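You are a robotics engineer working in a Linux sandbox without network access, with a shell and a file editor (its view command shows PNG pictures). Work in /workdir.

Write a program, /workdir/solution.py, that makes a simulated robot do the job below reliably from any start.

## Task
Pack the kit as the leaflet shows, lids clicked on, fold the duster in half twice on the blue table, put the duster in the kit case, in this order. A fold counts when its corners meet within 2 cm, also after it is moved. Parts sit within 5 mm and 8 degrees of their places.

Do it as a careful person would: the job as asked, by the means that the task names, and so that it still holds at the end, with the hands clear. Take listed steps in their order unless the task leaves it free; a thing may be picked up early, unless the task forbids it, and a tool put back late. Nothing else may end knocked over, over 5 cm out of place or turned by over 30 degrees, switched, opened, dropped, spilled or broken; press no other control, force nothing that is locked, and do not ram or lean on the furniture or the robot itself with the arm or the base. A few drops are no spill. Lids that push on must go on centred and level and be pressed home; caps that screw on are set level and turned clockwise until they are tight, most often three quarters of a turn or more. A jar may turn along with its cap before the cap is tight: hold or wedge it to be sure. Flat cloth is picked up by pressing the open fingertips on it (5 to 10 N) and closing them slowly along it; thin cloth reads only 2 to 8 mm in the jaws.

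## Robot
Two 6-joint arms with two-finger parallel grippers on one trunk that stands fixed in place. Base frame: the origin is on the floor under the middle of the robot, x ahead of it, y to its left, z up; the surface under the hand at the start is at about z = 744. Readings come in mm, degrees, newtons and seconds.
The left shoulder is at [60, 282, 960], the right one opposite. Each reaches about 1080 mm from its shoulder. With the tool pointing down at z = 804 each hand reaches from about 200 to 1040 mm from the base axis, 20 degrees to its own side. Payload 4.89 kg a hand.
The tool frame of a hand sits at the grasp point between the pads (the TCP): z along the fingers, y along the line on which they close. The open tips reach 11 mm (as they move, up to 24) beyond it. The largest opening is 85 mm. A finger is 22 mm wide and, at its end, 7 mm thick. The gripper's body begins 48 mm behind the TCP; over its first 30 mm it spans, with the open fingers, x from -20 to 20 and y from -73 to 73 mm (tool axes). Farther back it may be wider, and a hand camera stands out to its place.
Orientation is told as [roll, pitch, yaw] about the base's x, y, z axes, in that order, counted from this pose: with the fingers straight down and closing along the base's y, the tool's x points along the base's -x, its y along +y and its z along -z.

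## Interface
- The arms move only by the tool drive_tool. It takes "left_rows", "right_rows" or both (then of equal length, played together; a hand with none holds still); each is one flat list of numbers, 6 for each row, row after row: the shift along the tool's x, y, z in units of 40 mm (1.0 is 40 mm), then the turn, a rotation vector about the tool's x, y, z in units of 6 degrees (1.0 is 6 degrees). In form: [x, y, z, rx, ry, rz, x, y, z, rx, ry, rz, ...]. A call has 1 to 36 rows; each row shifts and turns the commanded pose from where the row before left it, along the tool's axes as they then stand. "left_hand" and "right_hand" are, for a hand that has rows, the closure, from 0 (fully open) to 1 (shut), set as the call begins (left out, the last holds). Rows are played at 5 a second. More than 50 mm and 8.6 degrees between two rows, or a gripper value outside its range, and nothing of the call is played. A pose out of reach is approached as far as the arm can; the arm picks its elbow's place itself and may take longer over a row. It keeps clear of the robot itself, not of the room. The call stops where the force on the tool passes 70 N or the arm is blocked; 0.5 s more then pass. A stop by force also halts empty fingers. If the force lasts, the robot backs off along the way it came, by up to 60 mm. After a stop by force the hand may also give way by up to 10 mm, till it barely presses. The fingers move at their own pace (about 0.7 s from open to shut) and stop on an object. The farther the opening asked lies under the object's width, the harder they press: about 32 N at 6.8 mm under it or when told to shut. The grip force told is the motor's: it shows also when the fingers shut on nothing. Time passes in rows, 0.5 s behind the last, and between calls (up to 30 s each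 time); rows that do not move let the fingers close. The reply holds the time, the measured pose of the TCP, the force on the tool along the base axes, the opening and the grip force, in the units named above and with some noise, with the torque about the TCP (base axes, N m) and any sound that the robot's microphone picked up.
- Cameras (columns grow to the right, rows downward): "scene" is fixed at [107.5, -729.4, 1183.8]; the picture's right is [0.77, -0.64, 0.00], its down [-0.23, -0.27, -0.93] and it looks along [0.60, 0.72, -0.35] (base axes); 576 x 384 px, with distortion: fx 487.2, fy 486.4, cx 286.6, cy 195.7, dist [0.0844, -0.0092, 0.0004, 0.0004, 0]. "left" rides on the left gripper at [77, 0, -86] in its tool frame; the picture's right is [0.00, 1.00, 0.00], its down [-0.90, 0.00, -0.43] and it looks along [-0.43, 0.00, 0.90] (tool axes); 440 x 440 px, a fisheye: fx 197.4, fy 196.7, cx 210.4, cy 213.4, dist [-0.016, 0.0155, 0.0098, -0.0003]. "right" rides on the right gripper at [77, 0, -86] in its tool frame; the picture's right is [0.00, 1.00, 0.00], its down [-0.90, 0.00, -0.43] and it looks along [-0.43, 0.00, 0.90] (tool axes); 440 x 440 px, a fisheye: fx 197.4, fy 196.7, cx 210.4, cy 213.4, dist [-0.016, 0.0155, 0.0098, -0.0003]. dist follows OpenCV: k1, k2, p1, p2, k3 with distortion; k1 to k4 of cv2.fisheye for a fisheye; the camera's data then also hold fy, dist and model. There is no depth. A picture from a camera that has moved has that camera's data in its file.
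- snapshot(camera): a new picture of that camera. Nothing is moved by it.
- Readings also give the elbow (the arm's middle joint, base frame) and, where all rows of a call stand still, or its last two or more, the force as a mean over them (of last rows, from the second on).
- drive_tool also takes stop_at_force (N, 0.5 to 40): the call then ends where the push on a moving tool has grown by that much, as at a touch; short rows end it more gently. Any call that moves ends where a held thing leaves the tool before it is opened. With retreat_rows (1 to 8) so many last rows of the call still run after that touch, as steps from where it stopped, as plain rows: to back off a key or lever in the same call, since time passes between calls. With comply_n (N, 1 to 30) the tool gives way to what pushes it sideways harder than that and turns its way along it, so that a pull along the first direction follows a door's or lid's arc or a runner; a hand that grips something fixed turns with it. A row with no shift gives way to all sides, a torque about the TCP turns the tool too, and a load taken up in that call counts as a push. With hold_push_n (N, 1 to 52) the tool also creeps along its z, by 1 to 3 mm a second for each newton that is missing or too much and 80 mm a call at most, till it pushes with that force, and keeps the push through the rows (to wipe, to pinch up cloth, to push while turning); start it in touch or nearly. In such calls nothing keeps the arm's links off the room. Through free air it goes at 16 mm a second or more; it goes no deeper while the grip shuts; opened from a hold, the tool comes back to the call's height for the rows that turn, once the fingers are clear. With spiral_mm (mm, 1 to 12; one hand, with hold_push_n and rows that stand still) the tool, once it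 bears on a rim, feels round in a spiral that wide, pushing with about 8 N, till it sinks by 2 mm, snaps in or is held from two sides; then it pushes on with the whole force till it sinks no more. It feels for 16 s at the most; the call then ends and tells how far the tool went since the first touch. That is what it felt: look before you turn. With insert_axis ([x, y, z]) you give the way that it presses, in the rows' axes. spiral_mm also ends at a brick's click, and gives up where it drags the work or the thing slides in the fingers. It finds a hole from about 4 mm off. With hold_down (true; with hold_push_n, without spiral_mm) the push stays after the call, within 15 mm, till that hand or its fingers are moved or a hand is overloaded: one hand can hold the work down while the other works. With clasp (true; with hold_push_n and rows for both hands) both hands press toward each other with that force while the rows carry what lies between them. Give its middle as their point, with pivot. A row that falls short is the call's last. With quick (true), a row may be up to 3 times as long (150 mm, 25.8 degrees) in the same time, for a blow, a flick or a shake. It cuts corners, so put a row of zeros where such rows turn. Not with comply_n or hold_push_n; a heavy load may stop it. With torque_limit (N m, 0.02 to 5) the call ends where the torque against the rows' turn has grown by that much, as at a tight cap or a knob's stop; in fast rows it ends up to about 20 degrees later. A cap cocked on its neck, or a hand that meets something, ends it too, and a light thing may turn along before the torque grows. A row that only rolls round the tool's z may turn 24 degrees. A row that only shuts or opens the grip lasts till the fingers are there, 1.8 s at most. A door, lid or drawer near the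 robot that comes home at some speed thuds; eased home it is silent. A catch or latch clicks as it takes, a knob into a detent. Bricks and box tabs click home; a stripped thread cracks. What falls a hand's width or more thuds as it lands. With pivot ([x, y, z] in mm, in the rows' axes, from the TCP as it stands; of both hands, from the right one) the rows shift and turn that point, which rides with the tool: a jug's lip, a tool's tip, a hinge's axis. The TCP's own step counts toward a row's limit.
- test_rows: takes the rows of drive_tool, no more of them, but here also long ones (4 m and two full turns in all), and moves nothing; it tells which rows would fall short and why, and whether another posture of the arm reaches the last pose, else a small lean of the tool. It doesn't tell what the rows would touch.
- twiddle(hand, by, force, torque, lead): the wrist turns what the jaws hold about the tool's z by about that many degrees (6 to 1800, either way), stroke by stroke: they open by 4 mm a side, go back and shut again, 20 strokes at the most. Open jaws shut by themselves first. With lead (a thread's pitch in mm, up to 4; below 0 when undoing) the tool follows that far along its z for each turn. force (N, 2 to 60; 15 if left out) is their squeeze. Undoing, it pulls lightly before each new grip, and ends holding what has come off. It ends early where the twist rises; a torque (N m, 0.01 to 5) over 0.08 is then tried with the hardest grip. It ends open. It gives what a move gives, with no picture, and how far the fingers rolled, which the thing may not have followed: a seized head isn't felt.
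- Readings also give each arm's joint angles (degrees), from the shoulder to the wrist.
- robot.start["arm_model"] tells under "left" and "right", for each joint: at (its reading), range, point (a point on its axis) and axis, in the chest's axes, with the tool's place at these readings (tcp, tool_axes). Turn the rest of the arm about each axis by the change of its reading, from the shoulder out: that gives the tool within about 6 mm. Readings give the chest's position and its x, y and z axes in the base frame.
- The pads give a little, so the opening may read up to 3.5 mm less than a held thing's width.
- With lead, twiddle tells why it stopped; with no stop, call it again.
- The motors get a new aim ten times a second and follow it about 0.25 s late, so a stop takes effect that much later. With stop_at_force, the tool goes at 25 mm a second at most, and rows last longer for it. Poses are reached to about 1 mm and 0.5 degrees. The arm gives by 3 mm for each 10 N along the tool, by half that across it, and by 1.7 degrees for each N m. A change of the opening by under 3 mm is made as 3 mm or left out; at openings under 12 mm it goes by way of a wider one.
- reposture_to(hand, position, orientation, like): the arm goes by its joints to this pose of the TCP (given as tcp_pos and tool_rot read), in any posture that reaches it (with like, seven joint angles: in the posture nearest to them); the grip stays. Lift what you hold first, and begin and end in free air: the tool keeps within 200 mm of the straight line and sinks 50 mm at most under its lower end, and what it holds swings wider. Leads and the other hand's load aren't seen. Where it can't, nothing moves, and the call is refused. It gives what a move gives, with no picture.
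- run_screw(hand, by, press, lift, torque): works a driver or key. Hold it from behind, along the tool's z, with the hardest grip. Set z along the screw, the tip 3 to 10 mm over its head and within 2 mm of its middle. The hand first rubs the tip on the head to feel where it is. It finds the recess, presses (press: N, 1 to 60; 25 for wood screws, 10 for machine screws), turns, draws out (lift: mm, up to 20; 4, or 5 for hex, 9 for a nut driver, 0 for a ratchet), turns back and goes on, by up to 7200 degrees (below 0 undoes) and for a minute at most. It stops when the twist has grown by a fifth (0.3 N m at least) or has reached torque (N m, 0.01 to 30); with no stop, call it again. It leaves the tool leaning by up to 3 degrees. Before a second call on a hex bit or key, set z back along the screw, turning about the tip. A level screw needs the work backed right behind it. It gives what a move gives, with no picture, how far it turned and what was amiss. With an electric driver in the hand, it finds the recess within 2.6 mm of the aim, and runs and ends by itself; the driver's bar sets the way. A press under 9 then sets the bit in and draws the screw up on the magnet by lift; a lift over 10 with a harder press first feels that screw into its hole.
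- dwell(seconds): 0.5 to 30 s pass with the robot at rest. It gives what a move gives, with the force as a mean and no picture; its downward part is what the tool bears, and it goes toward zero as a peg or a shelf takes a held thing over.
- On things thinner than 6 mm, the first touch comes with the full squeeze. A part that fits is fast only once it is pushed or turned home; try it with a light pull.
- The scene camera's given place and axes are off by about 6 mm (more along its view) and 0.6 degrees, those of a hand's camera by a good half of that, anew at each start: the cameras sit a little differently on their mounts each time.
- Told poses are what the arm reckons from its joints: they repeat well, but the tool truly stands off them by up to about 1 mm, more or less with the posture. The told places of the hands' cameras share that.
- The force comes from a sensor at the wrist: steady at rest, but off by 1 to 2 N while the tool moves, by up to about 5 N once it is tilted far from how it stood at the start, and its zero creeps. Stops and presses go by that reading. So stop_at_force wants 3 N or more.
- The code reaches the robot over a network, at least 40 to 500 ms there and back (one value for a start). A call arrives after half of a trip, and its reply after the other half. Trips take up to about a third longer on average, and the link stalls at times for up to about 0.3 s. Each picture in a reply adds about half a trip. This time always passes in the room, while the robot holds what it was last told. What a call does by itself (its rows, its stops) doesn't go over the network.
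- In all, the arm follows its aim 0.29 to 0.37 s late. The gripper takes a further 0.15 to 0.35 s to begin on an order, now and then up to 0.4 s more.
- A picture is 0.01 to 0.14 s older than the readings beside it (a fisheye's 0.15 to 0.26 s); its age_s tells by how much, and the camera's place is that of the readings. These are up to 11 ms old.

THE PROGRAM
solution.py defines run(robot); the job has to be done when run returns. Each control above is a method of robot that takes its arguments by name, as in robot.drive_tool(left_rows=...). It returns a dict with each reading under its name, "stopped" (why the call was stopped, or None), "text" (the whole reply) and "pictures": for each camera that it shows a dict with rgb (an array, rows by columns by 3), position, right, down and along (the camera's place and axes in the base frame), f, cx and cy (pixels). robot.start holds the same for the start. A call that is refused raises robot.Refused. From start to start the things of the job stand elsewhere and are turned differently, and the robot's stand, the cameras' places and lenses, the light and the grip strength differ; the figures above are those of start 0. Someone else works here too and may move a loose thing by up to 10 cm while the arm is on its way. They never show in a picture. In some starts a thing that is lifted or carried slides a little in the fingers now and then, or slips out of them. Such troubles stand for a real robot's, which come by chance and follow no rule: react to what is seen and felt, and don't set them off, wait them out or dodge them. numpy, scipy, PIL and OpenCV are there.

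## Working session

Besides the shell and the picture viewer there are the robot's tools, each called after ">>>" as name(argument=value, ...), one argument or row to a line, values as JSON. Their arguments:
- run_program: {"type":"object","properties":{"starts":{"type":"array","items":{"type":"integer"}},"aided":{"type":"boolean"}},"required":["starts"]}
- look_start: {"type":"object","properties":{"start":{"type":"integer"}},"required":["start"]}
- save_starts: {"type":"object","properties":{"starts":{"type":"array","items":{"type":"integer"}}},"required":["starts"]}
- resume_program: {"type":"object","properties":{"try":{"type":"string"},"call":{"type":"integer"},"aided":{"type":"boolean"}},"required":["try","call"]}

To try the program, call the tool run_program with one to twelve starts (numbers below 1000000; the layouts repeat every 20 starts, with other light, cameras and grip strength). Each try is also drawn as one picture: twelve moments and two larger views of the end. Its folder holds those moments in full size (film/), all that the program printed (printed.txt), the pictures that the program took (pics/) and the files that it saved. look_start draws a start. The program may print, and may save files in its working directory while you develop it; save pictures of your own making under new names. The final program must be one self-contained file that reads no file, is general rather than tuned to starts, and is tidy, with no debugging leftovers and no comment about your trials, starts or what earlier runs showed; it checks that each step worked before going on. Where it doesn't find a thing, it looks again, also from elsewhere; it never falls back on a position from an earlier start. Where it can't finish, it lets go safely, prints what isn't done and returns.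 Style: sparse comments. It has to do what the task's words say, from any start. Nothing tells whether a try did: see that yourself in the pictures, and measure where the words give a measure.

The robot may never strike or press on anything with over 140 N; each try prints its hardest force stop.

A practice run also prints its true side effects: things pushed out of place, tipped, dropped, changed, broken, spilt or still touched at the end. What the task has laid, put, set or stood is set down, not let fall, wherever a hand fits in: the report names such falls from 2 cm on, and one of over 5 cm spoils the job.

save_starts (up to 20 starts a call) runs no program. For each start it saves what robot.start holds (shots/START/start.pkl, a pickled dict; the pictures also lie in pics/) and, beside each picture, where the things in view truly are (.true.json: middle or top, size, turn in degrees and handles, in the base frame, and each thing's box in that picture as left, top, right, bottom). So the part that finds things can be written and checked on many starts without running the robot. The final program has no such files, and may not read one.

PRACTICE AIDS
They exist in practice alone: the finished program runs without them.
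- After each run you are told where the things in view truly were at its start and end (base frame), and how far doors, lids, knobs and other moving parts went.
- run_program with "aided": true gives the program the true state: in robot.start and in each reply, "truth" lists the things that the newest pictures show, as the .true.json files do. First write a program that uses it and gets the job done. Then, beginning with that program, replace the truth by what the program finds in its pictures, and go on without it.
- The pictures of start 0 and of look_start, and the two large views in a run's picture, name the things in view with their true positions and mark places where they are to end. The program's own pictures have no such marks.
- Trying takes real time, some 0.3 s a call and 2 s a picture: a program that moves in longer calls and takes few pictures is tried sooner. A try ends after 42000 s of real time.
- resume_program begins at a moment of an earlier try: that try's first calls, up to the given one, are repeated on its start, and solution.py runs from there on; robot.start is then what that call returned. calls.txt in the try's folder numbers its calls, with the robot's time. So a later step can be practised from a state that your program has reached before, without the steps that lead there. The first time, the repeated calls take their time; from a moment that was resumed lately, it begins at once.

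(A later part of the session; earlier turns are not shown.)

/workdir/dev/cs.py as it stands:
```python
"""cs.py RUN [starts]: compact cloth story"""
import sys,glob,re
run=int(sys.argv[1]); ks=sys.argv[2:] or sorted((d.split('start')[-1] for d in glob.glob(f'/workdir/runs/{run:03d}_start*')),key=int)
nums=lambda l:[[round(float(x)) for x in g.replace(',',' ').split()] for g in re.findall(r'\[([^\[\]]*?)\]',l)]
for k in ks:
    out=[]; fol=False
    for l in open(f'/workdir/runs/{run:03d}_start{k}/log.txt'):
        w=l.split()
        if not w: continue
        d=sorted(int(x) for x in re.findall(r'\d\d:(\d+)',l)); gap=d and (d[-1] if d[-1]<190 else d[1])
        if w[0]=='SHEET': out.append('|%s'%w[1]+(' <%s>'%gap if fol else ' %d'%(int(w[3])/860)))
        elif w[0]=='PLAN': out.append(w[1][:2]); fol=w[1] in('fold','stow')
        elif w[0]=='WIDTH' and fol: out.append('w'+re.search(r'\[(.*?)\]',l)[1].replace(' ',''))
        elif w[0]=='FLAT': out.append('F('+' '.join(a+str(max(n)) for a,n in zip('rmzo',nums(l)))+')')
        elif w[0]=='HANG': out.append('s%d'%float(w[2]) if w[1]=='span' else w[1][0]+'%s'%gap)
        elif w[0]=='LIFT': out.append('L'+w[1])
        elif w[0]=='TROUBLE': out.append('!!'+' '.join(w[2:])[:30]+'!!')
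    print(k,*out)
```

>>> run_program(
  starts=[225,226,227,228,229,230,231,232,233,234,235,236],
  aided=true,
)

```text
start 225: the program ran to its end; ended at 1439 s after 621 calls; force stops 0; side effects: none; picture: runs/068_start225/film.png
truly, at the start (base frame, mm): kit case middle [730.0, -323.0, 745.0], turned 95.0 degrees; cleaner bottle middle [535.0, 423.0, 780.0], turned 145.0 degrees; suede brush middle [744.0, 88.0, 750.0], turned 158.0 degrees; brown cream jar middle [726.0, -58.0, 753.0], turned 168.0 degrees; black cream jar middle [679.0, 221.0, 753.0], turned -53.0 degrees; bottle cap middle [618.0, 407.0, 745.0], turned 0.0 degrees; brown jar lid middle [670.0, 303.0, 739.0], turned 174.0 degrees; black jar lid middle [575.0, 9.0, 739.0], turned 84.0 degrees; duster middle [862.0, 288.0, 752.0], its own corners [[774.0, 338.0, 740.0], [855.0, 296.0, 734.0], [915.0, 146.0, 734.0], [893.0, 404.0, 734.0]], 33% lying open; blue table top [850.0, 19.0, 733.0], turned -84.0 degrees; kit case top [775.0, -319.0, 737.0], turned 95.0 degrees
truly, at the end (base frame, mm): kit case middle [730.0, -323.0, 745.0], turned 95.0 degrees; cleaner bottle middle [644.0, -435.0, 789.0], turned 36.0 degrees; suede brush middle [624.0, -233.0, 759.0], turned 96.0 degrees; brown cream jar middle [637.0, -370.0, 763.0], turned 65.0 degrees; black cream jar middle [631.0, -299.0, 763.0], turned -129.0 degrees; bottle cap middle [644.0, -435.0, 829.0], turned -113.0 degrees; brown jar lid middle [637.0, -370.0, 781.0], turned 63.0 degrees; black jar lid middle [631.0, -299.0, 781.0], turned -29.0 degrees; duster middle [703.0, -2.0, 736.0], its own corners [[836.0, 148.0, 734.0], [849.0, -131.0, 740.0], [615.0, -158.0, 734.0], [545.0, 127.0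, 735.0]], 91% lying open; blue table top [850.0, 19.0, 733.0], turned -84.0 degrees; kit case top [775.0, -319.0, 737.0], turned 95.0 degrees
Not done: duster (the duster is not folded and in the case).

start 226: the program ran to its end; ended at 1449 s after 609 calls; force stops 0; side effects: none; picture: runs/068_start226/film.png
truly, at the start (base frame, mm): kit case middle [736.0, -411.0, 753.0], turned -15.0 degrees; cleaner bottle middle [554.0, 195.0, 788.0], turned 93.0 degrees; suede brush middle [692.0, 367.0, 757.0], turned -170.0 degrees; brown cream jar middle [692.0, -157.0, 761.0], turned -114.0 degrees; black cream jar middle [554.0, -20.0, 761.0], turned -108.0 degrees; bottle cap middle [480.0, 231.0, 752.0], turned 124.0 degrees; brown jar lid middle [587.0, 303.0, 747.0], turned 95.0 degrees; black jar lid middle [646.0, 43.0, 747.0], turned 107.0 degrees; duster middle [791.0, 165.0, 761.0], its own corners [[713.0, 216.0, 742.0], [781.0, 158.0, 741.0], [747.0, 128.0, 757.0], [832.0, 274.0, 741.0]], 25% lying open; blue table top [805.0, -46.0, 741.0], turned -85.0 degrees; kit case top [724.0, -456.0, 745.0], turned -15.0 degrees
truly, at the end (base frame, mm): kit case middle [738.0, -410.0, 753.0], turned -16.0 degrees; cleaner bottle middle [666.0, -287.0, 798.0], turned 56.0 degrees; suede brush middle [862.0, -343.0, 767.0], turned -16.0 degrees; brown cream jar middle [729.0, -303.0, 771.0], turned -141.0 degrees; black cream jar middle [798.0, -325.0, 771.0], turned -140.0 degrees; bottle cap middle [666.0, -287.0, 838.0], turned 58.0 degrees; brown jar lid middle [729.0, -303.0, 789.0], turned -1.0 degrees; black jar lid middle [798.0, -325.0, 789.0], turned 63.0 degrees; duster middle [763.0, 45.0, 749.0], its own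 corners [[692.0, -55.0, 741.0], [749.0, 78.0, 741.0], [622.0, 132.0, 742.0], [757.0, -97.0, 754.0]], 44% lying open; blue table top [805.0, -46.0, 741.0], turned -85.0 degrees; kit case top [725.0, -454.0, 745.0], turned -16.0 degrees; kit leaflet middle [1042.0, -261.0, 868.0], turned -87.0 degrees
Not done: duster (the duster is not folded and in the case).

start 227: the program ran to its end; ended at 1316 s after 590 calls; force stops 0; side effects: none; picture: runs/068_start227/film.png
truly, at the start (base frame, mm): kit case middle [747.0, -373.0, 743.0], turned -81.0 degrees; cleaner bottle middle [664.0, 186.0, 779.0], turned 75.0 degrees; suede brush middle [721.0, 384.0, 747.0], turned -25.0 degrees; brown cream jar middle [549.0, 202.0, 751.0], turned 132.0 degrees; black cream jar middle [541.0, 287.0, 751.0], turned 95.0 degrees; bottle cap middle [650.0, 126.0, 742.0], turned -113.0 degrees; brown jar lid middle [595.0, -40.0, 737.0], turned -45.0 degrees; black jar lid middle [536.0, 51.0, 737.0], turned 121.0 degrees; duster middle [862.0, 164.0, 750.0], its own corners [[805.0, 237.0, 734.0], [861.0, 168.0, 731.0], [818.0, 127.0, 745.0], [933.0, 254.0, 731.0]], 25% lying open; blue table top [839.0, -59.0, 730.0], turned -92.0 degrees; kit case top [700.0, -380.0, 734.0], turned -81.0 degrees; kit leaflet middle [1046.0, -239.0, 861.0], turned -93.0 degrees
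truly, at the end (base frame, mm): kit case middle [748.0, -372.0, 743.0], turned -81.0 degrees; cleaner bottle middle [833.0, -249.0, 789.0], turned -31.0 degrees; suede brush middle [865.0, -459.0, 758.0], turned -81.0 degrees; brown cream jar middle [844.0, -317.0, 761.0], turned 36.0 degrees; black cream jar middle [855.0, -388.0, 761.0], turned -134.0 degrees; bottle cap middle [833.0, -249.0, 831.0], turned 127.0 degrees; brown jar lid middle [844.0, -317.0, 780.0], turned -154.0 degrees; black jar lid middle [855.0, -388.0, 780.0], turned 45.0 degrees; duster middle [677.0, 107.0, 735.0], its own corners [[582.0, -10.0, 731.0], [663.0, 265.0, 731.0], [621.0, 247.0, 731.0], [607.0, -43.0, 731.0]], 49% lying open; blue table top [839.0, -59.0, 730.0], turned -92.0 degrees; kit case top [701.0, -379.0, 734.0], turned -81.0 degrees
Not done: duster (the duster is not folded and in the case).

start 228: the program ran to its end; ended at 1525 s after 708 calls; force stops 0; side effects: none; picture: runs/068_start228/film.png
truly, at the start (base frame, mm): kit case middle [808.0, -438.0, 746.0], turned 91.0 degrees; cleaner bottle middle [576.0, 128.0, 782.0], turned -59.0 degrees; suede brush middle [765.0, 136.0, 751.0], turned -177.0 degrees; brown cream jar middle [650.0, 271.0, 754.0], turned -29.0 degrees; black cream jar middle [593.0, -83.0, 754.0], turned 130.0 degrees; bottle cap middle [675.0, 361.0, 746.0], turned -76.0 degrees; brown jar lid middle [830.0, -49.0, 740.0], turned -102.0 degrees; black jar lid middle [726.0, -200.0, 740.0], turned -19.0 degrees; duster middle [908.0, 220.0, 753.0], its own corners [[838.0, 286.0, 742.0], [893.0, 203.0, 735.0], [858.0, 168.0, 740.0], [951.0, 316.0, 735.0]], 25% lying open; blue table top [881.0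, -82.0, 734.0], turned -94.0 degrees; kit case top [854.0, -437.0, 738.0], turned 91.0 degrees
truly, at the end (base frame, mm): kit case middle [812.0, -437.0, 746.0], turned 91.0 degrees; cleaner bottle middle [715.0, -544.0, 792.0], turned 175.0 degrees; suede brush middle [706.0, -334.0, 761.0], turned 91.0 degrees; brown cream jar middle [714.0, -478.0, 764.0], turned -169.0 degrees; black cream jar middle [712.0, -405.0, 764.0], turned 37.0 degrees; bottle cap middle [715.0, -544.0, 833.0], turned 158.0 degrees; brown jar lid middle [714.0, -478.0, 783.0], turned 152.0 degrees; black jar lid middle [712.0, -405.0, 783.0], turned -116.0 degrees; duster middle [753.0, -19.0, 736.0], its own corners [[899.0, 127.0, 736.0], [607.0, 126.0, 736.0], [610.0, -168.0, 735.0], [882.0, -139.0, 735.0]], 97% lying open; blue table top [881.0, -82.0, 734.0], turned -94.0 degrees; kit case top [858.0, -436.0, 738.0], turned 91.0 degrees; kit leaflet middle [1064.0, -314.0, 869.0], turned -81.0 degrees
Not done: duster (the duster is not folded and in the case).

start 229: the program ran to its end; ended at 1570 s after 644 calls; force stops 0; side effects: none; picture: runs/068_start229/film.png
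truly, at the start (base frame, mm): kit case middle [749.0, -574.0, 743.0], turned -57.0 degrees; cleaner bottle middle [697.0, 325.0, 776.0], turned -17.0 degrees; suede brush middle [757.0, 147.0, 747.0], turned 136.0 degrees; brown cream jar middle [688.0, -169.0, 751.0], turned 131.0 degrees; black cream jar middle [862.0, -329.0, 751.0], turned 67.0 degrees; bottle cap middle [702.0, 37.0, 743.0], turned -23.0 degrees; brown jar lid middle [644.0, 127.0, 737.0], turned -42.0 degrees; black jar lid middle [703.0, -54.0, 737.0], turned 151.0 degrees; duster middle [926.0, 137.0, 751.0], its own corners [[864.0, 214.0, 736.0], [911.0, 132.0, 732.0], [905.0, 8.0, 732.0], [1027.0, 215.0, 732.0]], 30% lying open; blue table top [880.0, -178.0, 732.0], turned -96.0 degrees; kit case top [712.0, -599.0, 735.0], turned -57.0 degrees
truly, at the end (base frame, mm): kit case middle [750.0, -573.0, 743.0], turned -57.0 degrees; cleaner bottle middle [775.0, -439.0, 786.0], turned -83.0 degrees; suede brush middle [881.0, -601.0, 757.0], turned 123.0 degrees; brown cream jar middle [810.0, -489.0, 760.0], turned 89.0 degrees; black cream jar middle [847.0, -547.0, 760.0], turned 12.0 degrees; bottle cap middle [775.0, -439.0, 825.0], turned -56.0 degrees; brown jar lid middle [810.0, -489.0, 778.0], turned -176.0 degrees; black jar lid middle [847.0, -547.0, 778.0], turned 44.0 degrees; duster middle [717.0, 47.0, 742.0], its own corners [[651.0, -38.0, 747.0], [678.0, -111.0, 732.0], [774.0, -7.0, 733.0], [705.0, 221.0, 735.0]], 41% lying open; blue table top [880.0, -178.0, 732.0], turned -96.0 degrees; kit case top [714.0, -597.0, 735.0], turned -57.0 degrees
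Not done: duster (the duster is not folded and in the case).

start 230: the program ran to its end; ended at 1235 s after 469 calls; force stops 0; side effects: none; picture: runs/068_start230/film.png
truly, at the start (base frame, mm): kit case middle [776.0, -388.0, 749.0], turned -47.0 degrees; cleaner bottle middle [815.0, 259.0, 784.0], turned -83.0 degrees; suede brush middle [675.0, 145.0, 754.0], turned -141.0 degrees; brown cream jar middle [636.0, 274.0, 757.0], turned -126.0 degrees; black cream jar middle [678.0, -36.0, 757.0], turned 0.0 degrees; bottle cap middle [766.0, 83.0, 749.0], turned 27.0 degrees; brown jar lid middle [629.0, -123.0, 743.0], turned 58.0 degrees; black jar lid middle [803.0, -130.0, 743.0], turned 141.0 degrees; duster middle [895.0, 204.0, 759.0], its own corners [[823.0, 280.0, 750.0], [867.0, 192.0, 738.0], [851.0, 152.0, 772.0], [910.0, 313.0, 739.0]], 25% lying open; blue table top [898.0, -140.0, 737.0], turned -92.0 degrees; kit case top [743.0, -420.0, 741.0], turned -47.0 degrees
truly, at the end (base frame, mm): kit case middle [775.0, -387.0, 749.0], turned -48.0 degrees; cleaner bottle middle [780.0, -242.0, 794.0], turned -147.0 degrees; suede brush middle [916.0, -397.0, 764.0], turned -49.0 degrees; brown cream jar middle [822.0, -292.0, 767.0], turned 166.0 degrees; black cream jar middle [870.0, -348.0, 767.0], turned -53.0 degrees; bottle cap middle [780.0, -242.0, 835.0], turned -39.0 degrees; brown jar lid middle [822.0, -292.0, 785.0], turned -6.0 degrees; black jar lid middle [870.0, -348.0, 785.0], turned 50.0 degrees; duster middle [786.0, 46.0, 739.0], its own corners [[644.0, 197.0, 739.0], [638.0, -98.0, 741.0], [927.0, -102.0, 740.0], [925.0, 178.0, 738.0]], 100% lying open; blue table top [898.0,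 -140.0, 737.0], turned -92.0 degrees; kit case top [740.0, -418.0, 741.0], turned -48.0 degrees; kit leaflet middle [1109.0, -361.0, 867.0], turned -95.0 degrees
Not done: duster (the duster is not folded and in the case).

start 231: the program ran to its end; ended at 1366 s after 612 calls; force stops 0; side effects: none; picture: runs/068_start231/film.png
truly, at the start (base frame, mm): kit case middle [828.0, -319.0, 759.0], turned -122.0 degrees; cleaner bottle middle [648.0, 203.0, 792.0], turned 61.0 degrees; suede brush middle [710.0, 194.0, 763.0], turned 15.0 degrees; brown cream jar middle [691.0, -85.0, 766.0], turned -27.0 degrees; black cream jar middle [658.0, 334.0, 766.0], turned 94.0 degrees; bottle cap middle [743.0, 89.0, 758.0], turned 86.0 degrees; brown jar lid middle [846.0, 37.0, 753.0], turned -19.0 degrees; black jar lid middle [695.0, -2.0, 753.0], turned -149.0 degrees; duster middle [916.0, 178.0, 767.0], its own corners [[825.0, 243.0, 755.0], [890.0, 172.0, 749.0], [920.0, 98.0, 772.0], [960.0, 289.0, 748.0]], 32% lying open; blue table top [913.0, -50.0, 747.0], turned -88.0 degrees; kit case top [792.0, -296.0, 751.0], turned -122.0 degrees
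truly, at the end (base frame, mm): kit case middle [829.0, -320.0, 759.0], turned -122.0 degrees; cleaner bottle middle [960.0, -286.0, 801.0], turned 83.0 degrees; suede brush middle [855.0, -449.0, 772.0], turned 58.0 degrees; brown cream jar middle [928.0, -341.0, 776.0], turned -5.0 degrees; black cream jar middle [892.0, -396.0, 776.0], turned 112.0 degrees; bottle cap middle [960.0, -286.0, 839.0], turned 111.0 degrees; brown jar lid middle [928.0, -341.0, 793.0], turned 21.0 degrees; black jar lid middle [892.0, -396.0, 793.0], turned -102.0 degrees; duster middle [733.0, 112.0, 759.0], its own corners [[648.0, 38.0, 748.0], [680.0, 80.0, 749.0], [695.0, 245.0, 748.0], [692.0, 197.0, 752.0]], 34% lying open; blue table top [913.0, -50.0, 747.0], turned -88.0 degrees; kit case top [793.0, -297.0, 751.0], turned -122.0 degrees
Not done: duster (the duster is not folded and in the case).

start 232: the program ran to its end; ended at 1427 s after 602 calls; force stops 0; side effects: none; picture: runs/068_start232/film.png
truly, at the start (base frame, mm): kit case middle [756.0, -90.0, 745.0], turned -144.0 degrees; cleaner bottle middle [613.0, 278.0, 777.0], turned 52.0 degrees; suede brush middle [744.0, 566.0, 749.0], turned 68.0 degrees; brown cream jar middle [639.0, 149.0, 752.0], turned -116.0 degrees; black cream jar middle [541.0, 294.0, 752.0], turned 170.0 degrees; bottle cap middle [499.0, 534.0, 744.0], turned 34.0 degrees; brown jar lid middle [632.0, 442.0, 739.0], turned 56.0 degrees; black jar lid middle [536.0, 385.0, 739.0], turned 42.0 degrees; duster middle [885.0, 432.0, 753.0], its own corners [[797.0, 468.0, 743.0], [870.0, 416.0, 738.0], [848.0, 374.0, 738.0], [907.0, 543.0, 734.0]], 25% lying open; blue table top [866.0, 133.0,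 733.0], turned -84.0 degrees; kit case top [730.0, -55.0, 737.0], turned -144.0 degrees
truly, at the end (base frame, mm): kit case middle [758.0, -88.0, 745.0], turned -144.0 degrees; cleaner bottle middle [891.0, -105.0, 787.0], turned 51.0 degrees; suede brush middle [736.0, -219.0, 758.0], turned 36.0 degrees; brown cream jar middle [844.0, -141.0, 761.0], turned -97.0 degrees; black cream jar middle [788.0, -183.0, 761.0], turned -121.0 degrees; bottle cap middle [891.0, -105.0, 825.0], turned 65.0 degrees; brown jar lid middle [844.0, -141.0, 779.0], turned 111.0 degrees; black jar lid middle [788.0, -183.0, 779.0], turned 99.0 degrees; duster middle [600.0, 263.0, 737.0], its own corners [[508.0, 224.0, 735.0], [512.0, 221.0, 734.0], [510.0, 224.0, 740.0], [506.0, 227.0, 739.0]], 26% lying open; blue table top [866.0, 133.0, 733.0], turned -84.0 degrees; kit case top [732.0, -53.0, 737.0], turned -144.0 degrees; kit leaflet middle [1059.0, 44.0, 862.0], turned -80.0 degrees
Not done: duster (the duster is not folded and in the case).

start 233: the program ran to its end; ended at 1304 s after 582 calls; force stops 0; side effects: none; picture: runs/068_start233/film.png
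truly, at the start (base frame, mm): kit case middle [697.0, -186.0, 757.0], turned -16.0 degrees; cleaner bottle middle [605.0, 537.0, 790.0], turned -17.0 degrees; suede brush middle [515.0, 393.0, 761.0], turned -120.0 degrees; brown cream jar middle [582.0, 606.0, 764.0], turned -148.0 degrees; black cream jar middle [580.0, 238.0, 764.0], turned -26.0 degrees; bottle cap middle [510.0, 133.0, 756.0], turned -77.0 degrees; brown jar lid middle [670.0, 192.0, 751.0], turned -172.0 degrees; black jar lid middle [493.0, 64.0, 751.0], turned -125.0 degrees; duster middle [752.0, 364.0, 769.0], its own corners [[684.0, 423.0, 751.0], [744.0, 366.0, 746.0], [701.0, 311.0, 762.0], [799.0, 465.0, 746.0]], 24% lying open; blue table top [764.0, 85.0, 745.0], turned -87.0 degrees; kit case top [685.0, -229.0, 749.0], turned -16.0 degrees
truly, at the end (base frame, mm): kit case middle [697.0, -186.0, 757.0], turned -15.0 degrees; cleaner bottle middle [628.0, -69.0, 799.0], turned -82.0 degrees; suede brush middle [816.0, -121.0, 770.0], turned -15.0 degrees; brown cream jar middle [686.0, -85.0, 774.0], turned -121.0 degrees; black cream jar middle [752.0, -104.0, 774.0], turned -68.0 degrees; bottle cap middle [628.0, -69.0, 838.0], turned -132.0 degrees; brown jar lid middle [686.0, -85.0, 791.0], turned 136.0 degrees; black jar lid middle [752.0, -104.0, 791.0], turned 175.0 degrees; duster middle [470.0, 209.0, 749.0], its own corners [[378.0, 183.0, 753.0], [376.0, 180.0, 752.0], [378.0, 169.0, 746.0], [381.0, 167.0, 742.0]], 27% lying open; blue table top [764.0, 85.0, 745.0], turned -87.0 degrees; kit case top [686.0, -228.0, 749.0], turned -15.0 degrees
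Not done: duster (the duster is not folded and in the case).

start 234: the program ran to its end; ended at 1325 s after 511 calls; force stops 0; side effects: none; picture: runs/068_start234/film.png
truly, at the start (base frame, mm): kit case middle [701.0, -441.0, 748.0], turned 106.0 degrees; cleaner bottle middle [572.0, 152.0, 782.0], turned 91.0 degrees; suede brush middle [468.0, 249.0, 752.0], turned -121.0 degrees; brown cream jar middle [578.0, -37.0, 756.0], turned -69.0 degrees; black cream jar middle [667.0, -61.0, 756.0], turned -167.0 degrees; bottle cap middle [607.0, 343.0, 747.0], turned -115.0 degrees; brown jar lid middle [587.0, -176.0, 742.0], turned 144.0 degrees; black jar lid middle [474.0, 27.0, 742.0], turned 68.0 degrees; duster middle [766.0, 168.0, 757.0], its own corners [[677.0, 182.0, 751.0], [719.0, 156.0, 737.0], [766.0, 93.0, 749.0], [795.0, 255.0, 737.0]], 22% lying open; blue table top [768.0, -133.0, 736.0], turned -89.0 degrees; kit case top [744.0, -428.0, 740.0], turned 106.0 degrees; kit leaflet middle [992.0, -295.0, 863.0], turned -90.0 degrees
truly, at the end (base frame, mm): kit case middle [702.0, -441.0, 748.0], turned 106.0 degrees; cleaner bottle middle [637.0, -566.0, 792.0], turned -22.0 degrees; suede brush middle [580.0, -372.0, 762.0], turned -73.0 degrees; brown cream jar middle [620.0, -506.0, 765.0], turned -167.0 degrees; black cream jar middle [600.0, -437.0, 765.0], turned 113.0 degrees; bottle cap middle [637.0, -566.0, 832.0], turned 139.0 degrees; brown jar lid middle [620.0, -506.0, 783.0], turned 59.0 degrees; black jar lid middle [600.0, -437.0, 783.0], turned -39.0 degrees; duster middle [563.0, 1.0, 738.0], its own corners [[496.0, 150.0, 740.0], [498.0, 150.0, 738.0], [494.0, -147.0, 737.0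], [495.0, -144.0, 742.0]], 50% lying open; blue table top [768.0, -133.0, 736.0], turned -89.0 degrees; kit case top [745.0, -428.0, 740.0], turned 106.0 degrees; kit leaflet middle [992.0, -295.0, 863.0], turned -90.0 degrees
Not done: duster (the duster is not folded and in the case).

start 235: the program ran to its end; ended at 1344 s after 529 calls; force stops 0; side effects: none; picture: runs/068_start235/film.png
truly, at the start (base frame, mm): kit case middle [539.0, -520.0, 758.0], turned -109.0 degrees; cleaner bottle middle [655.0, 263.0, 796.0], turned 35.0 degrees; suede brush middle [486.0, 274.0, 763.0], turned 175.0 degrees; brown cream jar middle [429.0, -8.0, 767.0], turned 111.0 degrees; black cream jar middle [546.0, -156.0, 767.0], turned -8.0 degrees; bottle cap middle [478.0, 110.0, 758.0], turned 86.0 degrees; brown jar lid middle [525.0, -235.0, 752.0], turned -155.0 degrees; black jar lid middle [577.0, -65.0, 752.0], turned 174.0 degrees; duster middle [767.0, 90.0, 767.0], its own corners [[706.0, 166.0, 752.0], [763.0, 99.0, 746.0], [714.0, 52.0, 778.0], [832.0, 184.0, 746.0]], 27% lying open; blue table top [721.0, -182.0, 745.0], turned -96.0 degrees; kit case top [492.0, -504.0, 750.0], turned -109.0 degrees; kit leaflet middle [941.0, -451.0, 869.0], turned -98.0 degrees
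truly, at the end (base frame, mm): kit case middle [540.0, -519.0, 758.0], turned -109.0 degrees; cleaner bottle middle [679.0, -450.0, 807.0], turned 83.0 degrees; suede brush middle [605.0, -656.0, 774.0], turned 71.0 degrees; brown cream jar middle [656.0, -517.0, 778.0], turned -15.0 degrees; black cream jar middle [630.0, -588.0, 778.0], turned -161.0 degrees; bottle cap middle [679.0, -450.0, 850.0], turned 116.0 degrees; brown jar lid middle [656.0, -517.0, 797.0], turned 89.0 degrees; black jar lid middle [630.0, -588.0, 797.0], turned 42.0 degrees; duster middle [718.0, -8.0, 751.0], its own corners [[814.0, 163.0, 759.0], [578.0, 29.0, 768.0], [727.0, -216.0, 749.0], [622.0, -13.0, 749.0]], 57% lying open; blue table top [721.0, -182.0, 745.0], turned -96.0 degrees; kit case top [494.0, -503.0, 750.0], turned -109.0 degrees; kit leaflet middle [941.0, -451.0, 869.0], turned -98.0 degrees
Not done: duster (the duster is not folded and in the case).

start 236: the program ran to its end; ended at 1340 s after 569 calls; force stops 0; side effects: none; picture: runs/068_start236/film.png
truly, at the start (base frame, mm): kit case middle [657.0, -190.0, 751.0], turned 9.0 degrees; cleaner bottle middle [452.0, 490.0, 785.0], turned -8.0 degrees; suede brush middle [571.0, 188.0, 755.0], turned -33.0 degrees; brown cream jar middle [445.0, -46.0, 759.0], turned 169.0 degrees; black cream jar middle [422.0, 344.0, 759.0], turned -11.0 degrees; bottle cap middle [527.0, 298.0, 751.0], turned -2.0 degrees; brown jar lid middle [449.0, 203.0, 745.0], turned -71.0 degrees; black jar lid middle [557.0, 50.0, 745.0], turned 149.0 degrees; duster middle [728.0, 293.0, 760.0], its own corners [[661.0, 368.0, 746.0], [715.0, 307.0, 740.0], [681.0, 241.0, 771.0], [804.0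, 386.0, 740.0]], 29% lying open; blue table top [740.0, 9.0, 739.0], turned -86.0 degrees; kit case top [663.0, -235.0, 743.0], turned 9.0 degrees; kit leaflet middle [964.0, -181.0, 871.0], turned -93.0 degrees
truly, at the end (base frame, mm): kit case middle [657.0, -190.0, 751.0], turned 9.0 degrees; cleaner bottle middle [541.0, -109.0, 795.0], turned -47.0 degrees; suede brush middle [741.0, -79.0, 765.0], turned 8.0 degrees; brown cream jar middle [604.0, -100.0, 769.0], turned 158.0 degrees; black cream jar middle [674.0, -90.0, 769.0], turned -58.0 degrees; bottle cap middle [541.0, -109.0, 835.0], turned -49.0 degrees; brown jar lid middle [604.0, -100.0, 787.0], turned -110.0 degrees; black jar lid middle [674.0, -90.0, 787.0], turned 80.0 degrees; duster middle [680.0, 103.0, 745.0], its own corners [[526.0, 54.0, 740.0], [562.0, 94.0, 740.0], [757.0, 287.0, 740.0], [712.0, 92.0, 740.0]], 47% lying open; blue table top [740.0, 9.0, 739.0], turned -86.0 degrees; kit case top [664.0, -235.0, 743.0], turned 9.0 degrees; kit leaflet middle [964.0, -181.0, 871.0], turned -93.0 degrees
Not done: duster (the duster is not folded and in the case).
```

```bash
cd /workdir; for d in runs/068_*; do echo $d $(grep -E "^TRIAL" $d/log.txt | tr '\n' ' '); done; python3 dev/cs.py 68 | cut -c1-700
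```

```text
runs/068_start225 TRIAL 0 [(44, 4, 2.4), (44, 0, 4.0)] TRIAL 1 [(38, 4, 3.2)]
runs/068_start226 TRIAL 0 [(38, -4, 4.0)] TRIAL 1 [(44, -4, 3.6)]
runs/068_start227 TRIAL 0 [(44, -4, 2.8), (44, 0, 3.5)] TRIAL 1 [(38, -4, 3.2)]
runs/068_start228 TRIAL 0 [(38, 4, 5.5)] TRIAL 1 [(44, 4, 3.1)]
runs/068_start229 TRIAL 0 [(44, 4, 4.8)] TRIAL 1 [(38, 4, 3.3)]
runs/068_start230
runs/068_start231 TRIAL 0 [(44, -4, 2.3), (44, 0, 3.5)] TRIAL 1 [(38, -4, 3.9)]
runs/068_start232 TRIAL 0 [(38, 4, 2.4), (44, 0, 3.2)] TRIAL 1 [(44, 4, 3.2)]
runs/068_start233 TRIAL 0 [(44, 4, 3.5)] TRIAL 1 [(38, 4, 4.0)]
runs/068_start234
runs/068_start235 TRIAL 0 [(44, -4, 5.0)] TRIAL 1 [(38, -4, 1.7), (44, 0, 7.9)]
runs/068_start236 TRIAL 0 [(38, 4, 2.1), (44, 0, 4.0)] TRIAL 1 [(44, 4, 5.2)]
225 !!jar the black jar is not where!! |0 32 dr |1 52 sp s138 |2 66 sp s201 |3 95 sp s263 |4 100 F(r1 m8 z5 o12) |5 100 F(r3 m6 z5 o6) fo w2.0,2.4 h9 |6 <4> |7 <4> |8 <5> fo Lwalk a5 p4 a5 p10 w3.2,2.0 h83 |9 <71> dr |10 46 sp s189 |11 49 sp s-254 |12 44 dr |13 54 sp s107 |14 72 sp s246 |15 92 sp s-258
226 !!jar stopped in row 12 (right h!! !!lid stopped in row 14 (right h!! !!stopped in row 25 (right hand)!! |0 24 dr |1 55 sp s175 |2 80 sp s259 |3 100 F(r5 m4 z5 o3) fo w2.4,2.4 h7 |4 <5> |5 <5> |6 <5> fo Lwalk a5 p6 a5 p5 w3.6,4.8 h32 |7 <10> dr !!<run_path>.Slip: stopped in ro!! |8 25 sp s106 |9 24 sp s-111 |10 24 dr |11 26 sp s118 |12 34 sp !!<run_path>.Slip: stopped in ro!! |13 21 dr |14 35 sp s-173 |15 43 sp s135
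227 !!jar stopped in row 7 (right ha!! !!stopped in row 8 (right hand):!! |0 24 dr |1 41 sp s106 |2 50 sp s-239 |3 84 sp s252 |4 100 F(r9 m4 z6 o4) |5 100 F(r6 m3 z5 o4) fo w2.8,2.8 h14 |6 <9> |7 <8> |8 <7> fo !!the fingers missed the duster!! |9 <6> dr |10 44 sp s94 |11 62 sp s186 |12 86 sp s258 |13 99 F(r6 m5 z6 o7) fo w2.5,2.5 h15 |14 <5> fo Lwalk a5 p10 a7 p16 w3.2,2.5 h90 |15 <70> dr
228 !!jar the brown jar is not where!! !!stopped in row 4 (right hand):!! !!the fingers missed the brush!! !!the fingers missed the brush!! !!the fingers missed the brush!! !!the fingers missed the brush!! !!the fingers missed the brush!! !!the fingers missed the brush!! !!the fingers missed the brush!! |0 23 dr |1 64 sp s247 |2 101 F(r10 m8 z8 o7) |3 100 F(r10 m8 z6 o6) fo w2.4,2.9 h15 |4 <7> |5 <6> |6 <6> fo Lwalk a7 p8 a8 p21 w5.3,3.6 h47 |7 <24> dr |8 43 sp s-239 |9 43 sp s227 |10 43 dr |11 33 sp s129 |12 39 sp s-125 |13 83 sp s259 |14 100 F(r9 m9 z5 o10) |15 101 F(r13 m11 z5 o12) sp s246
229 !!jar the brown jar is not where!! !!lid stopped in row 28 (right h!! !!the cap is not home!! |0 29 dr |1 59 sp s231 |2 100 F(r5 m8 z6 o8) fo w2.9,2.4 h26 |3 <12> |4 <11> |5 <11> fo Lwalk a11 p11 a11 p11 w3.3,7.9 h100 |6 <88> dr |7 45 sp s-93 |8 55 sp s187 |9 78 sp s-262 |10 76 sp s161 |11 87 sp s-242 |12 100 F(r15 m10 z14 o17) |13 100 F(r15 m5 z14 o6) fo w2.4,2.4 h22 |14 <11> fo Lwalk a10 p11 a9 p16 w3.3,2.0 h75 |15 <73> dr
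230 !!jar the brown jar is not where!! !!the bottle does not go in!! |0 25 dr |1 49 sp !!<run_path>.Slip: stopped in ro!! |2 17 dr |3 33 sp s124 |4 70 sp s-258 |5 99 F(r3 m9 z4 o9) |6 99 F(r6 m12 z4 o20) sp s-257 |7 99 F(r7 m12 z4 o10) |8 100 F(r10 m13 z4 o21) sp s-259 |9 100 F(r2 m9 z4 o8) |10 100 F(r6 m12 z4 o21) sp s-256 |11 99 F(r7 m11 z4 o10) |12 100 F(r11 m13 z4 o18) sp s-260 |13 100 F(r3 m9 z4 o9)
231 !!lid the black lid is not where!! |0 31 dr |1 48 sp s210 |2 76 sp s-252 |3 78 sp s262 |4 95 sp s-253 |5 100 F(r2 m4 z4 o5) fo w2.3,2.3 h10 |6 <5> |7 <7> |8 <7> fo Lwalk a6 p6 a5 p7 w4.7,10.5 h36 |9 <35> dr |10 31 sp s102 |11 32 sp s-149 |12 34 dr |13 41 sp s-192 |14 45 sp s201 |15 43 dr !!<run_path>.Slip: stopped in ro!!
232 |0 23 dr |1 51 sp s250 |2 79 sp s-254 |3 98 F(r6 m6 z6 o3) fo w2.4,2.4 h36 |4 <5> |5 <5> |6 <4> fo !!the fingers missed the duster!! |7 <4> dr |8 51 sp s258 |9 57 sp s-178 |10 62 sp s-261 |11 68 sp s186 |12 75 sp s-255 |13 99 F(r16 m4 z8 o7) |14 99 F(r10 m4 z5 o6) fo w2.4,2.4 h35 |15 <3> fo Lwalk a3 p3 a3 p3 w3.2,4.0 h29
233 |0 24 dr |1 49 sp s143 |2 66 sp s-253 |3 98 sp s265 |4 95 sp s252 |5 101 F(r6 m4 z7 o2) fo w2.5,2.8 h5 |6 <5> |7 <5> |8 <6> fo Lwalk a6 p7 a7 p11 w4.5,2.0 h136 |9 <107> dr |10 38 sp s242 |11 44 sp s-252 |12 92 sp s-258 |13 100 F(r6 m5 z7 o4) fo w2.8,3.2 h14 |14 <5> fo Lwalk a6 p5 a6 p5 w4.0,4.5 h14 |15 <17>
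234 |0 20 dr |1 43 sp !!<run_path>.Slip: stopped in ro!! |2 22 dr |3 30 sp s254 |4 46 sp s-180 |5 64 sp s163 |6 72 sp s255 |7 72 sp s161 |8 67 sp s253 |9 69 sp s200 |10 72 sp s262 |11 75 sp s188 |12 77 sp s255 |13 100 F(r7 m4 z5 o6) fo w2.5,2.5 h20
235 |0 27 dr |1 60 sp s171 |2 81 sp s180 |3 79 sp s262 |4 101 F(r3 m6 z6 o3) fo w2.0,2.3 h10 |5 <4> |6 <3> |7 <3> fo Lwalk a4 p4 a4 p5 w3.6,4.3 h25 |8 <8> |9 <12> st w4.0 c12 u10 l9 |10 <8> !!DONE!! |11 <8> dr |12 24 sp s176 |13 33 sp s-235 |14 53 dr |15 43 sp s259
236 !!lid the black lid is not where!! |0 29 dr |1 40 sp s268 |2 57 sp s-253 |3 98 sp !!<run_path>.Slip: stopped in ro!! |4 40 dr |5 39 sp s172 |6 66 sp s257 |7 98 F(r3 m6 z7 o8) fo w2.7,2.3 h8 |8 <10> |9 <11> |10 <10> fo Lwalk a12 p15 a14 p18 w6.3,3.6 h54 |11 <50> dr |12 40 sp s-195 |13 42 sp s222 |14 43 dr |15 44 sp s138
```

```bash
cd /workdir; cat dev/src/5_pack.py
```

```text
class Packer:
    """Puts the parts in their places in the case. Heights of feet are counted from the table."""

    def __init__(self, room):
        self.room, self.rig, self.size = room, room.rig, room.size
        self.holder, self.pitch, self.by_ends = None, 0, False

    def girth(self, part):
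        return 2 * part.shape.half[int(self.by_ends)] * self.size

    def holds(self, hand, part):
        return hand == self.holder and -7.5 < self.rig.width(hand) - self.girth(part) < 7

    def grasp_pose(self, part, xy, foot, yaw):
        z = self.room.z + foot + part.hold * self.size - tip_gain(self.girth(part))
        return vec(xy[:2], z, yaw, self.pitch * toward(yaw))

    def cramp(self, hand, xy, yaw):
        """The room that the arm lacks at this grasp, and the pitch of the fingers that makes it least."""
        lacks = {pitch: max(-elbow_room(hand, vec(xy, self.room.z + 25, yaw, pitch * toward(yaw))), 0)
                 for pitch in (0, -12, 12, -20, 20, -28, 28)}
        return min(lacks.values()), min(lacks, key=lacks.get)

    def freest_yaw(self, hand, part, spot):
        """The yaw at which the open hand has most room around the part."""
        ahead, half = heading(hand, spot.xy), min(self.girth(part) + 20, 85) / 2
        yaws = wrap(spot.yaw + vec(0, 180) + (0 if part.shape.round else 90), ahead)
        if part.shape.round and spot.tilt != 90:
            yaws = ahead + np.arange(-150, 151, 10)
        points = self.room.obstacles(part) - vec(spot.xy, spot.floor + part.hold * self.size)
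        boxes = [((-11, -half - 9, 0), (11, half + 9, 99)), ((-20, -half - 30, 28), (20, half + 30, 199)),
                 ((-45, -73, 70), (45, 73, 199)), ((-105, -25, 88), (0, 25, 199))]

        def room_at(yaw):
            local = points @ spin(0, 0, yaw)
            gap = min(np.maximum(low - local, local - high).max(1).min() for low, high in boxes)
            return min(gap, 25) - abs(yaw - ahead) / 30 - 99 * (abs(yaw - ahead) > 160) - self.cramp(hand, spot.xy, yaw)[0]

        return max(yaws, key=room_at)

    def carry(self, hand, part, goal, clearance=20):
        """Takes the held part to the goal by the lowest way."""
        room, start, points = self.room, self.rig.pose(hand), self.room.obstacles(part)
        radius, hold = norm(part.shape.points[:, :2]).max() * self.size, part.hold * self.size
        ground = self.grasp_pose(part, goal, 0, 0)[2]
        sag = np.clip(part.shape.height * self.size - hold - clearance, 2, 25)  # it may slide in the fingers
        t = np.linspace(0, 1, 3 + int(max(norm(goal[:2] - start[:2]) / 20, abs(goal[3] - start[3]) / 7)))[:, None]
        ways = []
        for bend in np.arange(-180, 181, 45):
            way = start + (goal - start) * t
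            way[:, :2] += left_of(unit(goal[:2] - start[:2])) * bend * 4 * t * (1 - t)
            headroom = np.interp(cdist(way[:, :2], points[:, :2]), vec(radius + 22, radius + 34, 90, 112, 125),
                                 vec(-sag, hold + 30, hold + 70, hold + 88, 250))
            foot = np.maximum(points[:, 2] - headroom, 0).max(1) + clearance
            way[:, 2] = ground + foot
            astray = (np.maximum(90 - room.table_coordinates(way)[:, 0], 0) + np.maximum(distance(hand, way) - 890, 0)
                      + np.maximum(330 - distance(hand, way), 0))
            ways.append((norm(np.diff(way[:, :2], axis=0)) @ (foot + astray)[1:], way))
        way = min(ways, key=lambda w: w[0])[1]
        way[-1, 2] = max(way[-1, 2], goal[2])
        self.rig.move({hand: way}, step=28, rest=1)
        if not self.holds(hand, part):
            raise Trouble(f"the {part.name} slipped from the fingers")

    def sight(self, view, part, spot, within):
        """Checks in a new picture that the part is still there, and tells exactly where."""
        z, places, options = self.room.z, spot.xy + grid((-within, -within), (within, within), 2).reshape(-1, 2), []
        for tilt in (0,) if part.shape in (LID, BRUSH) else (0, 90):
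            match, score = best_match([view], part, places, z, self.size, tilt, spot.floor)
            place, share = fit_solid(view, part.shape, vec(match.xy, z + spot.floor), match.yaw, self.size, tilt)
            options.append((match, place, score, share))
            if share > 0.85:
                break
        match, place, score, share = max(options, key=lambda o: o[2] + o[3] - o[0].tilt / 450)
        dbg_pick(self.room, view, part, place, score, share, within)  #D
        if score < 0.4:
            raise Trouble(f"the {part.name} is not where it was")
        return match._replace(xy=place[:2], yaw=place[2]) if share > 0.4 else match

    def which_way_up(self, view, part, spot, last_yaw):
        """Reads from bristles, a neck or a hollow what a part's outline does not tell."""
        def sample(image, local, height):
            return pixels(image, view.project(at_height(local, height) @ spin(0, 0, spot.yaw).T * self.size
                                              + vec(spot.xy, self.room.z + spot.floor)))

        half, height = part.shape.half, part.shape.height
        if part.shape is BRUSH:
            light = sample(view.light, grid((-0.55, -0.8), (0.55, 0.8), 0.022)[[0, -1]] * half, height)
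            bristles = np.median(abs(light - ndimage.gaussian_filter1d(light, 6)), 1) > 0.028
            return spot._replace(yaw=spot.yaw + 180 * bristles[1], tilt=90 * bristles.sum())
        if part.shape is JAR and spot.tilt:
            flanks = grid((0.34 * height, half[1] - 5), (0.43 * height, half[1] + 3), 0.5)
            neck = sum(end * sample(view.blue, flanks * (end, side), half[0]).sum() for end in (-1, 1) for side in (-1, 1))
            return spot._replace(yaw=spot.yaw + 180 * (neck < 0))
        if part.shape is CAP and spot.tilt:
            return spot._replace(yaw=wrap(spot.yaw, last_yaw, 180))
        if part.on:
            light = sample(view.light, np.multiply.outer(vec(45, 75, 79, 83, 87) / 100, half * toward(np.arange(0, 360, 10))),
                           height)
            dip = np.quantile(light[0] - light[1:].min(0), 0.2)
            return spot._replace(tilt=180 * (dip > 0.1 if part.shape is LID else dip < -0.25))
        return spot

    def come_over(self, hand, part):
        """Takes the open hand over the part; tells how it lies and the yaw at which to grasp it."""
        rig, room = self.rig, self.room
        spot, here, self.by_ends = room.spots[part.name], rig.pose(hand), False
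        yaw = self.freest_yaw(hand, part, spot)
        self.pitch = self.cramp(hand, spot.xy, yaw)[1]
        over = vec(spot.xy + 60 * toward(yaw), room.z + 125 * self.size, yaw, self.pitch * toward(yaw))
        rig.move({hand: [vec(here[:2], max(here[2], over[2]), here[3:]), over]}, grip=self.girth(part) + 20, rest=1)
        view = rig.view(hand)
        spot = room.spots[part.name] = self.which_way_up(view, part, self.sight(view, part, spot, 20), spot.yaw)
        spot = room.spots[part.name] = tumble(part, spot)  #D
        if part.shape.round and spot.tilt != 90:
            return spot, yaw
        return spot, wrap(spot.yaw + (0 if part.shape.round else 90), yaw, 180)

    def pick(self, hand, part):
        """Grasps the part from above; one that has fallen over is first taken to a roomy place and stood up."""
        rig, room = self.rig, self.room
        room.park(OTHER[hand])
        for turn in range(7):
            spot, yaw = self.come_over(hand, part)
            if spot.tilt and turn:
                self.turn_over(hand, part, spot, yaw if spot.tilt == 180 and part.shape.round else spot.yaw + 180)
                continue
            held = part._replace(hold=min(part.hold, 0.55 * part.shape.half[0])) if spot.tilt else part
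            grasp = self.grasp_pose(held, spot.xy, spot.floor, yaw)
            top = room.z + spot.floor + part.shape.cloud(self.size, 0, spot.tilt)[:, 2].max()
            rig.move({hand: [vec(grasp[:2], z, grasp[3:]) for z in (rig.pose(hand)[2], top + 10)]}, step=35, rest=1)
            if norm(self.sight(rig.view(hand), part, spot, 14).xy - spot.xy) > 10 + spot.floor:
                raise Trouble(f"the {part.name} has been moved")
            self.seize(hand, part, grasp)
            if not spot.tilt:
                return
            self.set_down(hand, held, 28, self.sideways(hand, part, 13)[:2])
        raise Trouble(f"the {part.name} could not be stood up")

    def seize(self, hand, part, grasp, short=3):
        if self.rig.move({hand: grasp}, step=5, stop_at_force=6) and self.rig.pose(hand)[2] > grasp[2] + short:
            raise Trouble(f"the fingers met something at the {part.name}")
        self.rig.stay([hand], 1, grip=self.girth(part) - 10)
        self.holder = hand
        if not self.holds(hand, part):
            raise Trouble(f"the fingers missed the {part.name}")

    def lower(self, hand, goal):
        """Goes down till the touch; tells how far above the goal it came."""
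        self.rig.move({hand: goal - vec(0, 0, 8, 0, 0, 0)}, step=3, stop_at_force=4)
        return self.rig.pose(hand)[2] - goal[2]

    def let_go(self, hand, part):
        self.rig.stay([hand], 1, grip=self.girth(part) + 9)
        self.holder = None
        self.rig.shift([hand], UP * ((part.shape.height - part.hold) * self.size + 18), step=20)

    def free_places(self, hand, part, spare=0):
        """Bare table that both this hand and the packing hand reach, the best places first."""
        room = self.room
        cells = room.cells[::4, ::4].reshape(-1, 2)
        free = np.minimum(ndimage.distance_transform_edt(np.pad(room.bare, 1))[1:-1:4, 1:-1:4].ravel() * 3,
                          cdist(cells, self.room.obstacles(part)[:, :2]).min(1))
        far = np.maximum(np.maximum(distance(hand, cells), distance(room.packer, cells)), 1230 - cells[:, 0])
        merit = np.minimum(free - spare, 85) - np.maximum(far + spare, 850) - norm(cells - self.rig.pose(hand)[:2]) / 50
        return cells[np.argsort(-merit)]

    def set_down(self, hand, part, clearance=20, xy=None):
        spot, before = self.room.spots[part.name], self.rig.pose(hand)[3]
        xy = self.free_places(hand, part)[0] if xy is None else xy
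        yaw = (heading(hand, xy) + heading(self.room.packer, xy)) / 2
        self.carry(hand, part, self.grasp_pose(part, xy, 0, yaw), clearance)
        self.lower(hand, self.grasp_pose(part, xy, 0, yaw))
        self.let_go(hand, part)
        self.room.spots[part.name] = Spot(xy, yaw + (spot.yaw - before if spot.tilt else 90), spot.tilt, 0.0)

    def leaning(self, part, xy, height, yaw, lean):
        """The pose that has the fingertips at this place when they hold the part."""
        down, ahead = tip_gain(self.girth(part)) * toward(lean)
        return vec(xy + ahead * toward(yaw), self.room.z + height - down, yaw, lean * toward(yaw))

    def sideways(self, hand, part, height):
        """A pose with room for the arm in which the fingers lie nearly level; more so for a lid, which has to tip over."""
        things, lean = self.room.obstacles(part) + UP * self.room.z, -73 if part.shape is LID else -60
        poses = [self.leaning(part, xy, height, heading(hand, xy) + 90 * SIDE[hand], lean)
                 for xy in self.free_places(hand, part, 60)[:600:8]]
        return max(poses, key=lambda pose: min(gap_to(things, hand, pose), elbow_room(hand, pose), 20))

    def turn_over(self, hand, part, spot, yaw):
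        """Sets a fallen part down on the side that faces this way."""
        rig, ahead, further = self.rig, heading(hand, spot.xy), 13 * (part.shape is LID)
        length, _, height = np.ptp(part.shape.cloud(self.size, 0, spot.tilt), axis=0)
        yaw, hold = np.clip(wrap(yaw, ahead), ahead - 168, ahead + 168), max(0.4 * length, 13)
        self.by_ends, up = True, vec(UP, 0, 0, 0)
        grasp = self.leaning(part, spot.xy + toward(yaw) * (length / 2 - hold), spot.floor + max(0.35 * height, 9), yaw,
                             30 + further)
        rig.move({hand: [grasp + 120 * up, grasp + 60 * up]}, grip=self.girth(part) + 20, rest=1)
        self.seize(hand, part, grasp, short=12)
        goal = self.sideways(hand, part, hold)
        lift = up * (30 if norm(goal[:2] - grasp[:2]) < 100 else 130)
        rig.move({hand: [grasp + lift, goal + lift, goal + 20 * up]}, step=25)
        self.lower(hand, goal - 10 * up)
        rig.stay([hand], 1, grip=self.girth(part) + 20)
        self.holder = None
        rig.shift([hand], -70 * rig.tool(hand)[1][:, 2] + 15 * UP, step=15)
        rig.move({hand: [rig.pose(hand) + 120 * up, vec(goal[:2], self.room.z + 200, goal[3], 0, 0)]})
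        xy = goal[:2] + (8 + further + 0.9 * tip_gain(self.girth(part))) * toward(goal[3])
        self.room.spots[part.name] = Spot(xy, goal[3] + 180, 0 if further else spot.tilt - 90, 0.0)

    def put(self, hand, part):
        rig, room = self.rig, self.room
        xy, seat = room.in_case(part.along, ROW), part.seat * self.size
        yaw = wrap(room.case[2] + (0 if part.shape.round else 90), heading(hand, xy), 180)
        self.carry(hand, part, self.grasp_pose(part, xy, seat + 34, yaw))
        half, foot = part.shape.half[::-1] * self.size + 2, TIP - tip_gain(self.girth(part)) + part.hold * self.size
        view = rig.view(hand, held=[(vec(-half, foot - part.shape.height * self.size - 2), vec(half, foot + 2))])
        if not room.track_case([view]):
            raise Trouble("the case is not where it was")
        goal = self.grasp_pose(part, room.in_case(part.along, ROW), seat, wrap(room.case[2], yaw, 90))
        dbg_put(room, hand, part, goal, foot)  #D
        rig.move({hand: vec(goal[:2], min(rig.pose(hand)[2], goal[2] + 24 + part.shape.height / 3), goal[3:])}, step=15, rest=1)
        high = self.lower(hand, goal)
        dbg("high", part.name, high)  #D
        for radius in (3, 6):
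            if 3.5 < high < 15 * self.size:
                rig.stay([hand], 3, hold_push_n=10, spiral_mm=radius)
                high, before = rig.pose(hand)[2] - goal[2], high
                dbg("spiral", part.name, rig.pose(hand)[:3] - goal[:3])  #D
                if high < before - 3:
                    break
        if not -6 < high < 10:
            raise Trouble(f"the {part.name} does not go in")
        self.let_go(hand, part)
        self.press(hand, part)

    def press(self, hand, part):
        """Feels with shut fingertips that the part is down, and clicks a lid on."""
        rig, pose = self.rig, self.rig.pose(hand)
        top = vec(pose[:2], self.room.z + (part.seat + part.shape.height) * self.size, pose[3], 0, 0)
        rig.stay([hand], 1, grip=0)
        high = self.lower(hand, top)
        home = abs(high) < 3 and not part.on
        dbg("top", part.name, high)  #D
        if part.on and abs(high) < 4:
            for force in (35, 52):
                rig.stay([hand], 8, hold_push_n=force)
                home = "snap" in rig.now["text"] or "click" in rig.now["text"]
                dbg("pressed", part.name, force, rig.pose(hand)[:3] - top[:3], home)  #D
                if home:
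                    break
            home = home or rig.pose(hand)[2] - top[2] < 0.8
        rig.shift([hand], UP * (15 + 0.46 * rig.force(hand)[2]), step=15)
        if not home:
            rig.stay([hand], 1, grip=self.girth(part) + 16)
            self.seize(hand, part, self.grasp_pose(part, top, part.seat * self.size + high, top[3]))
            raise Trouble(f"the {part.name} is not home")

    def recover(self, part):
        """Sets down what a hand still holds and takes the hands up."""
        for hand in HANDS:
            if self.holds(hand, part):
                self.set_down(hand, part, 45)
        self.rig.rise(HANDS, self.room.z + 200)

    def pack(self, part):
        room, hand = self.room, self.room.packer
        for attempt in range(9):
            try:
                if attempt:
                    self.recover(part)
                    room.look_again(attempt, part)
                if part.name not in room.spots:
                    raise Trouble(f"the {part.name} was not found")
                own, other = (distance(h, room.spots[part.name].xy) for h in (hand, OTHER[hand]))
                self.pick(OTHER[hand] if own > max(890, other) or other < 300 else hand, part)
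                if self.holder != hand or self.pitch:
                    self.set_down(self.holder, part)
                    self.pick(hand, part)
                self.put(hand, part)
                room.packed.append(part.name)
                return
            except FAULTS as trouble:
                reason = trouble
                dbg("TROUBLE", part.name, trouble)  #D
                pass  #D
        self.recover(part)
        raise reason
```

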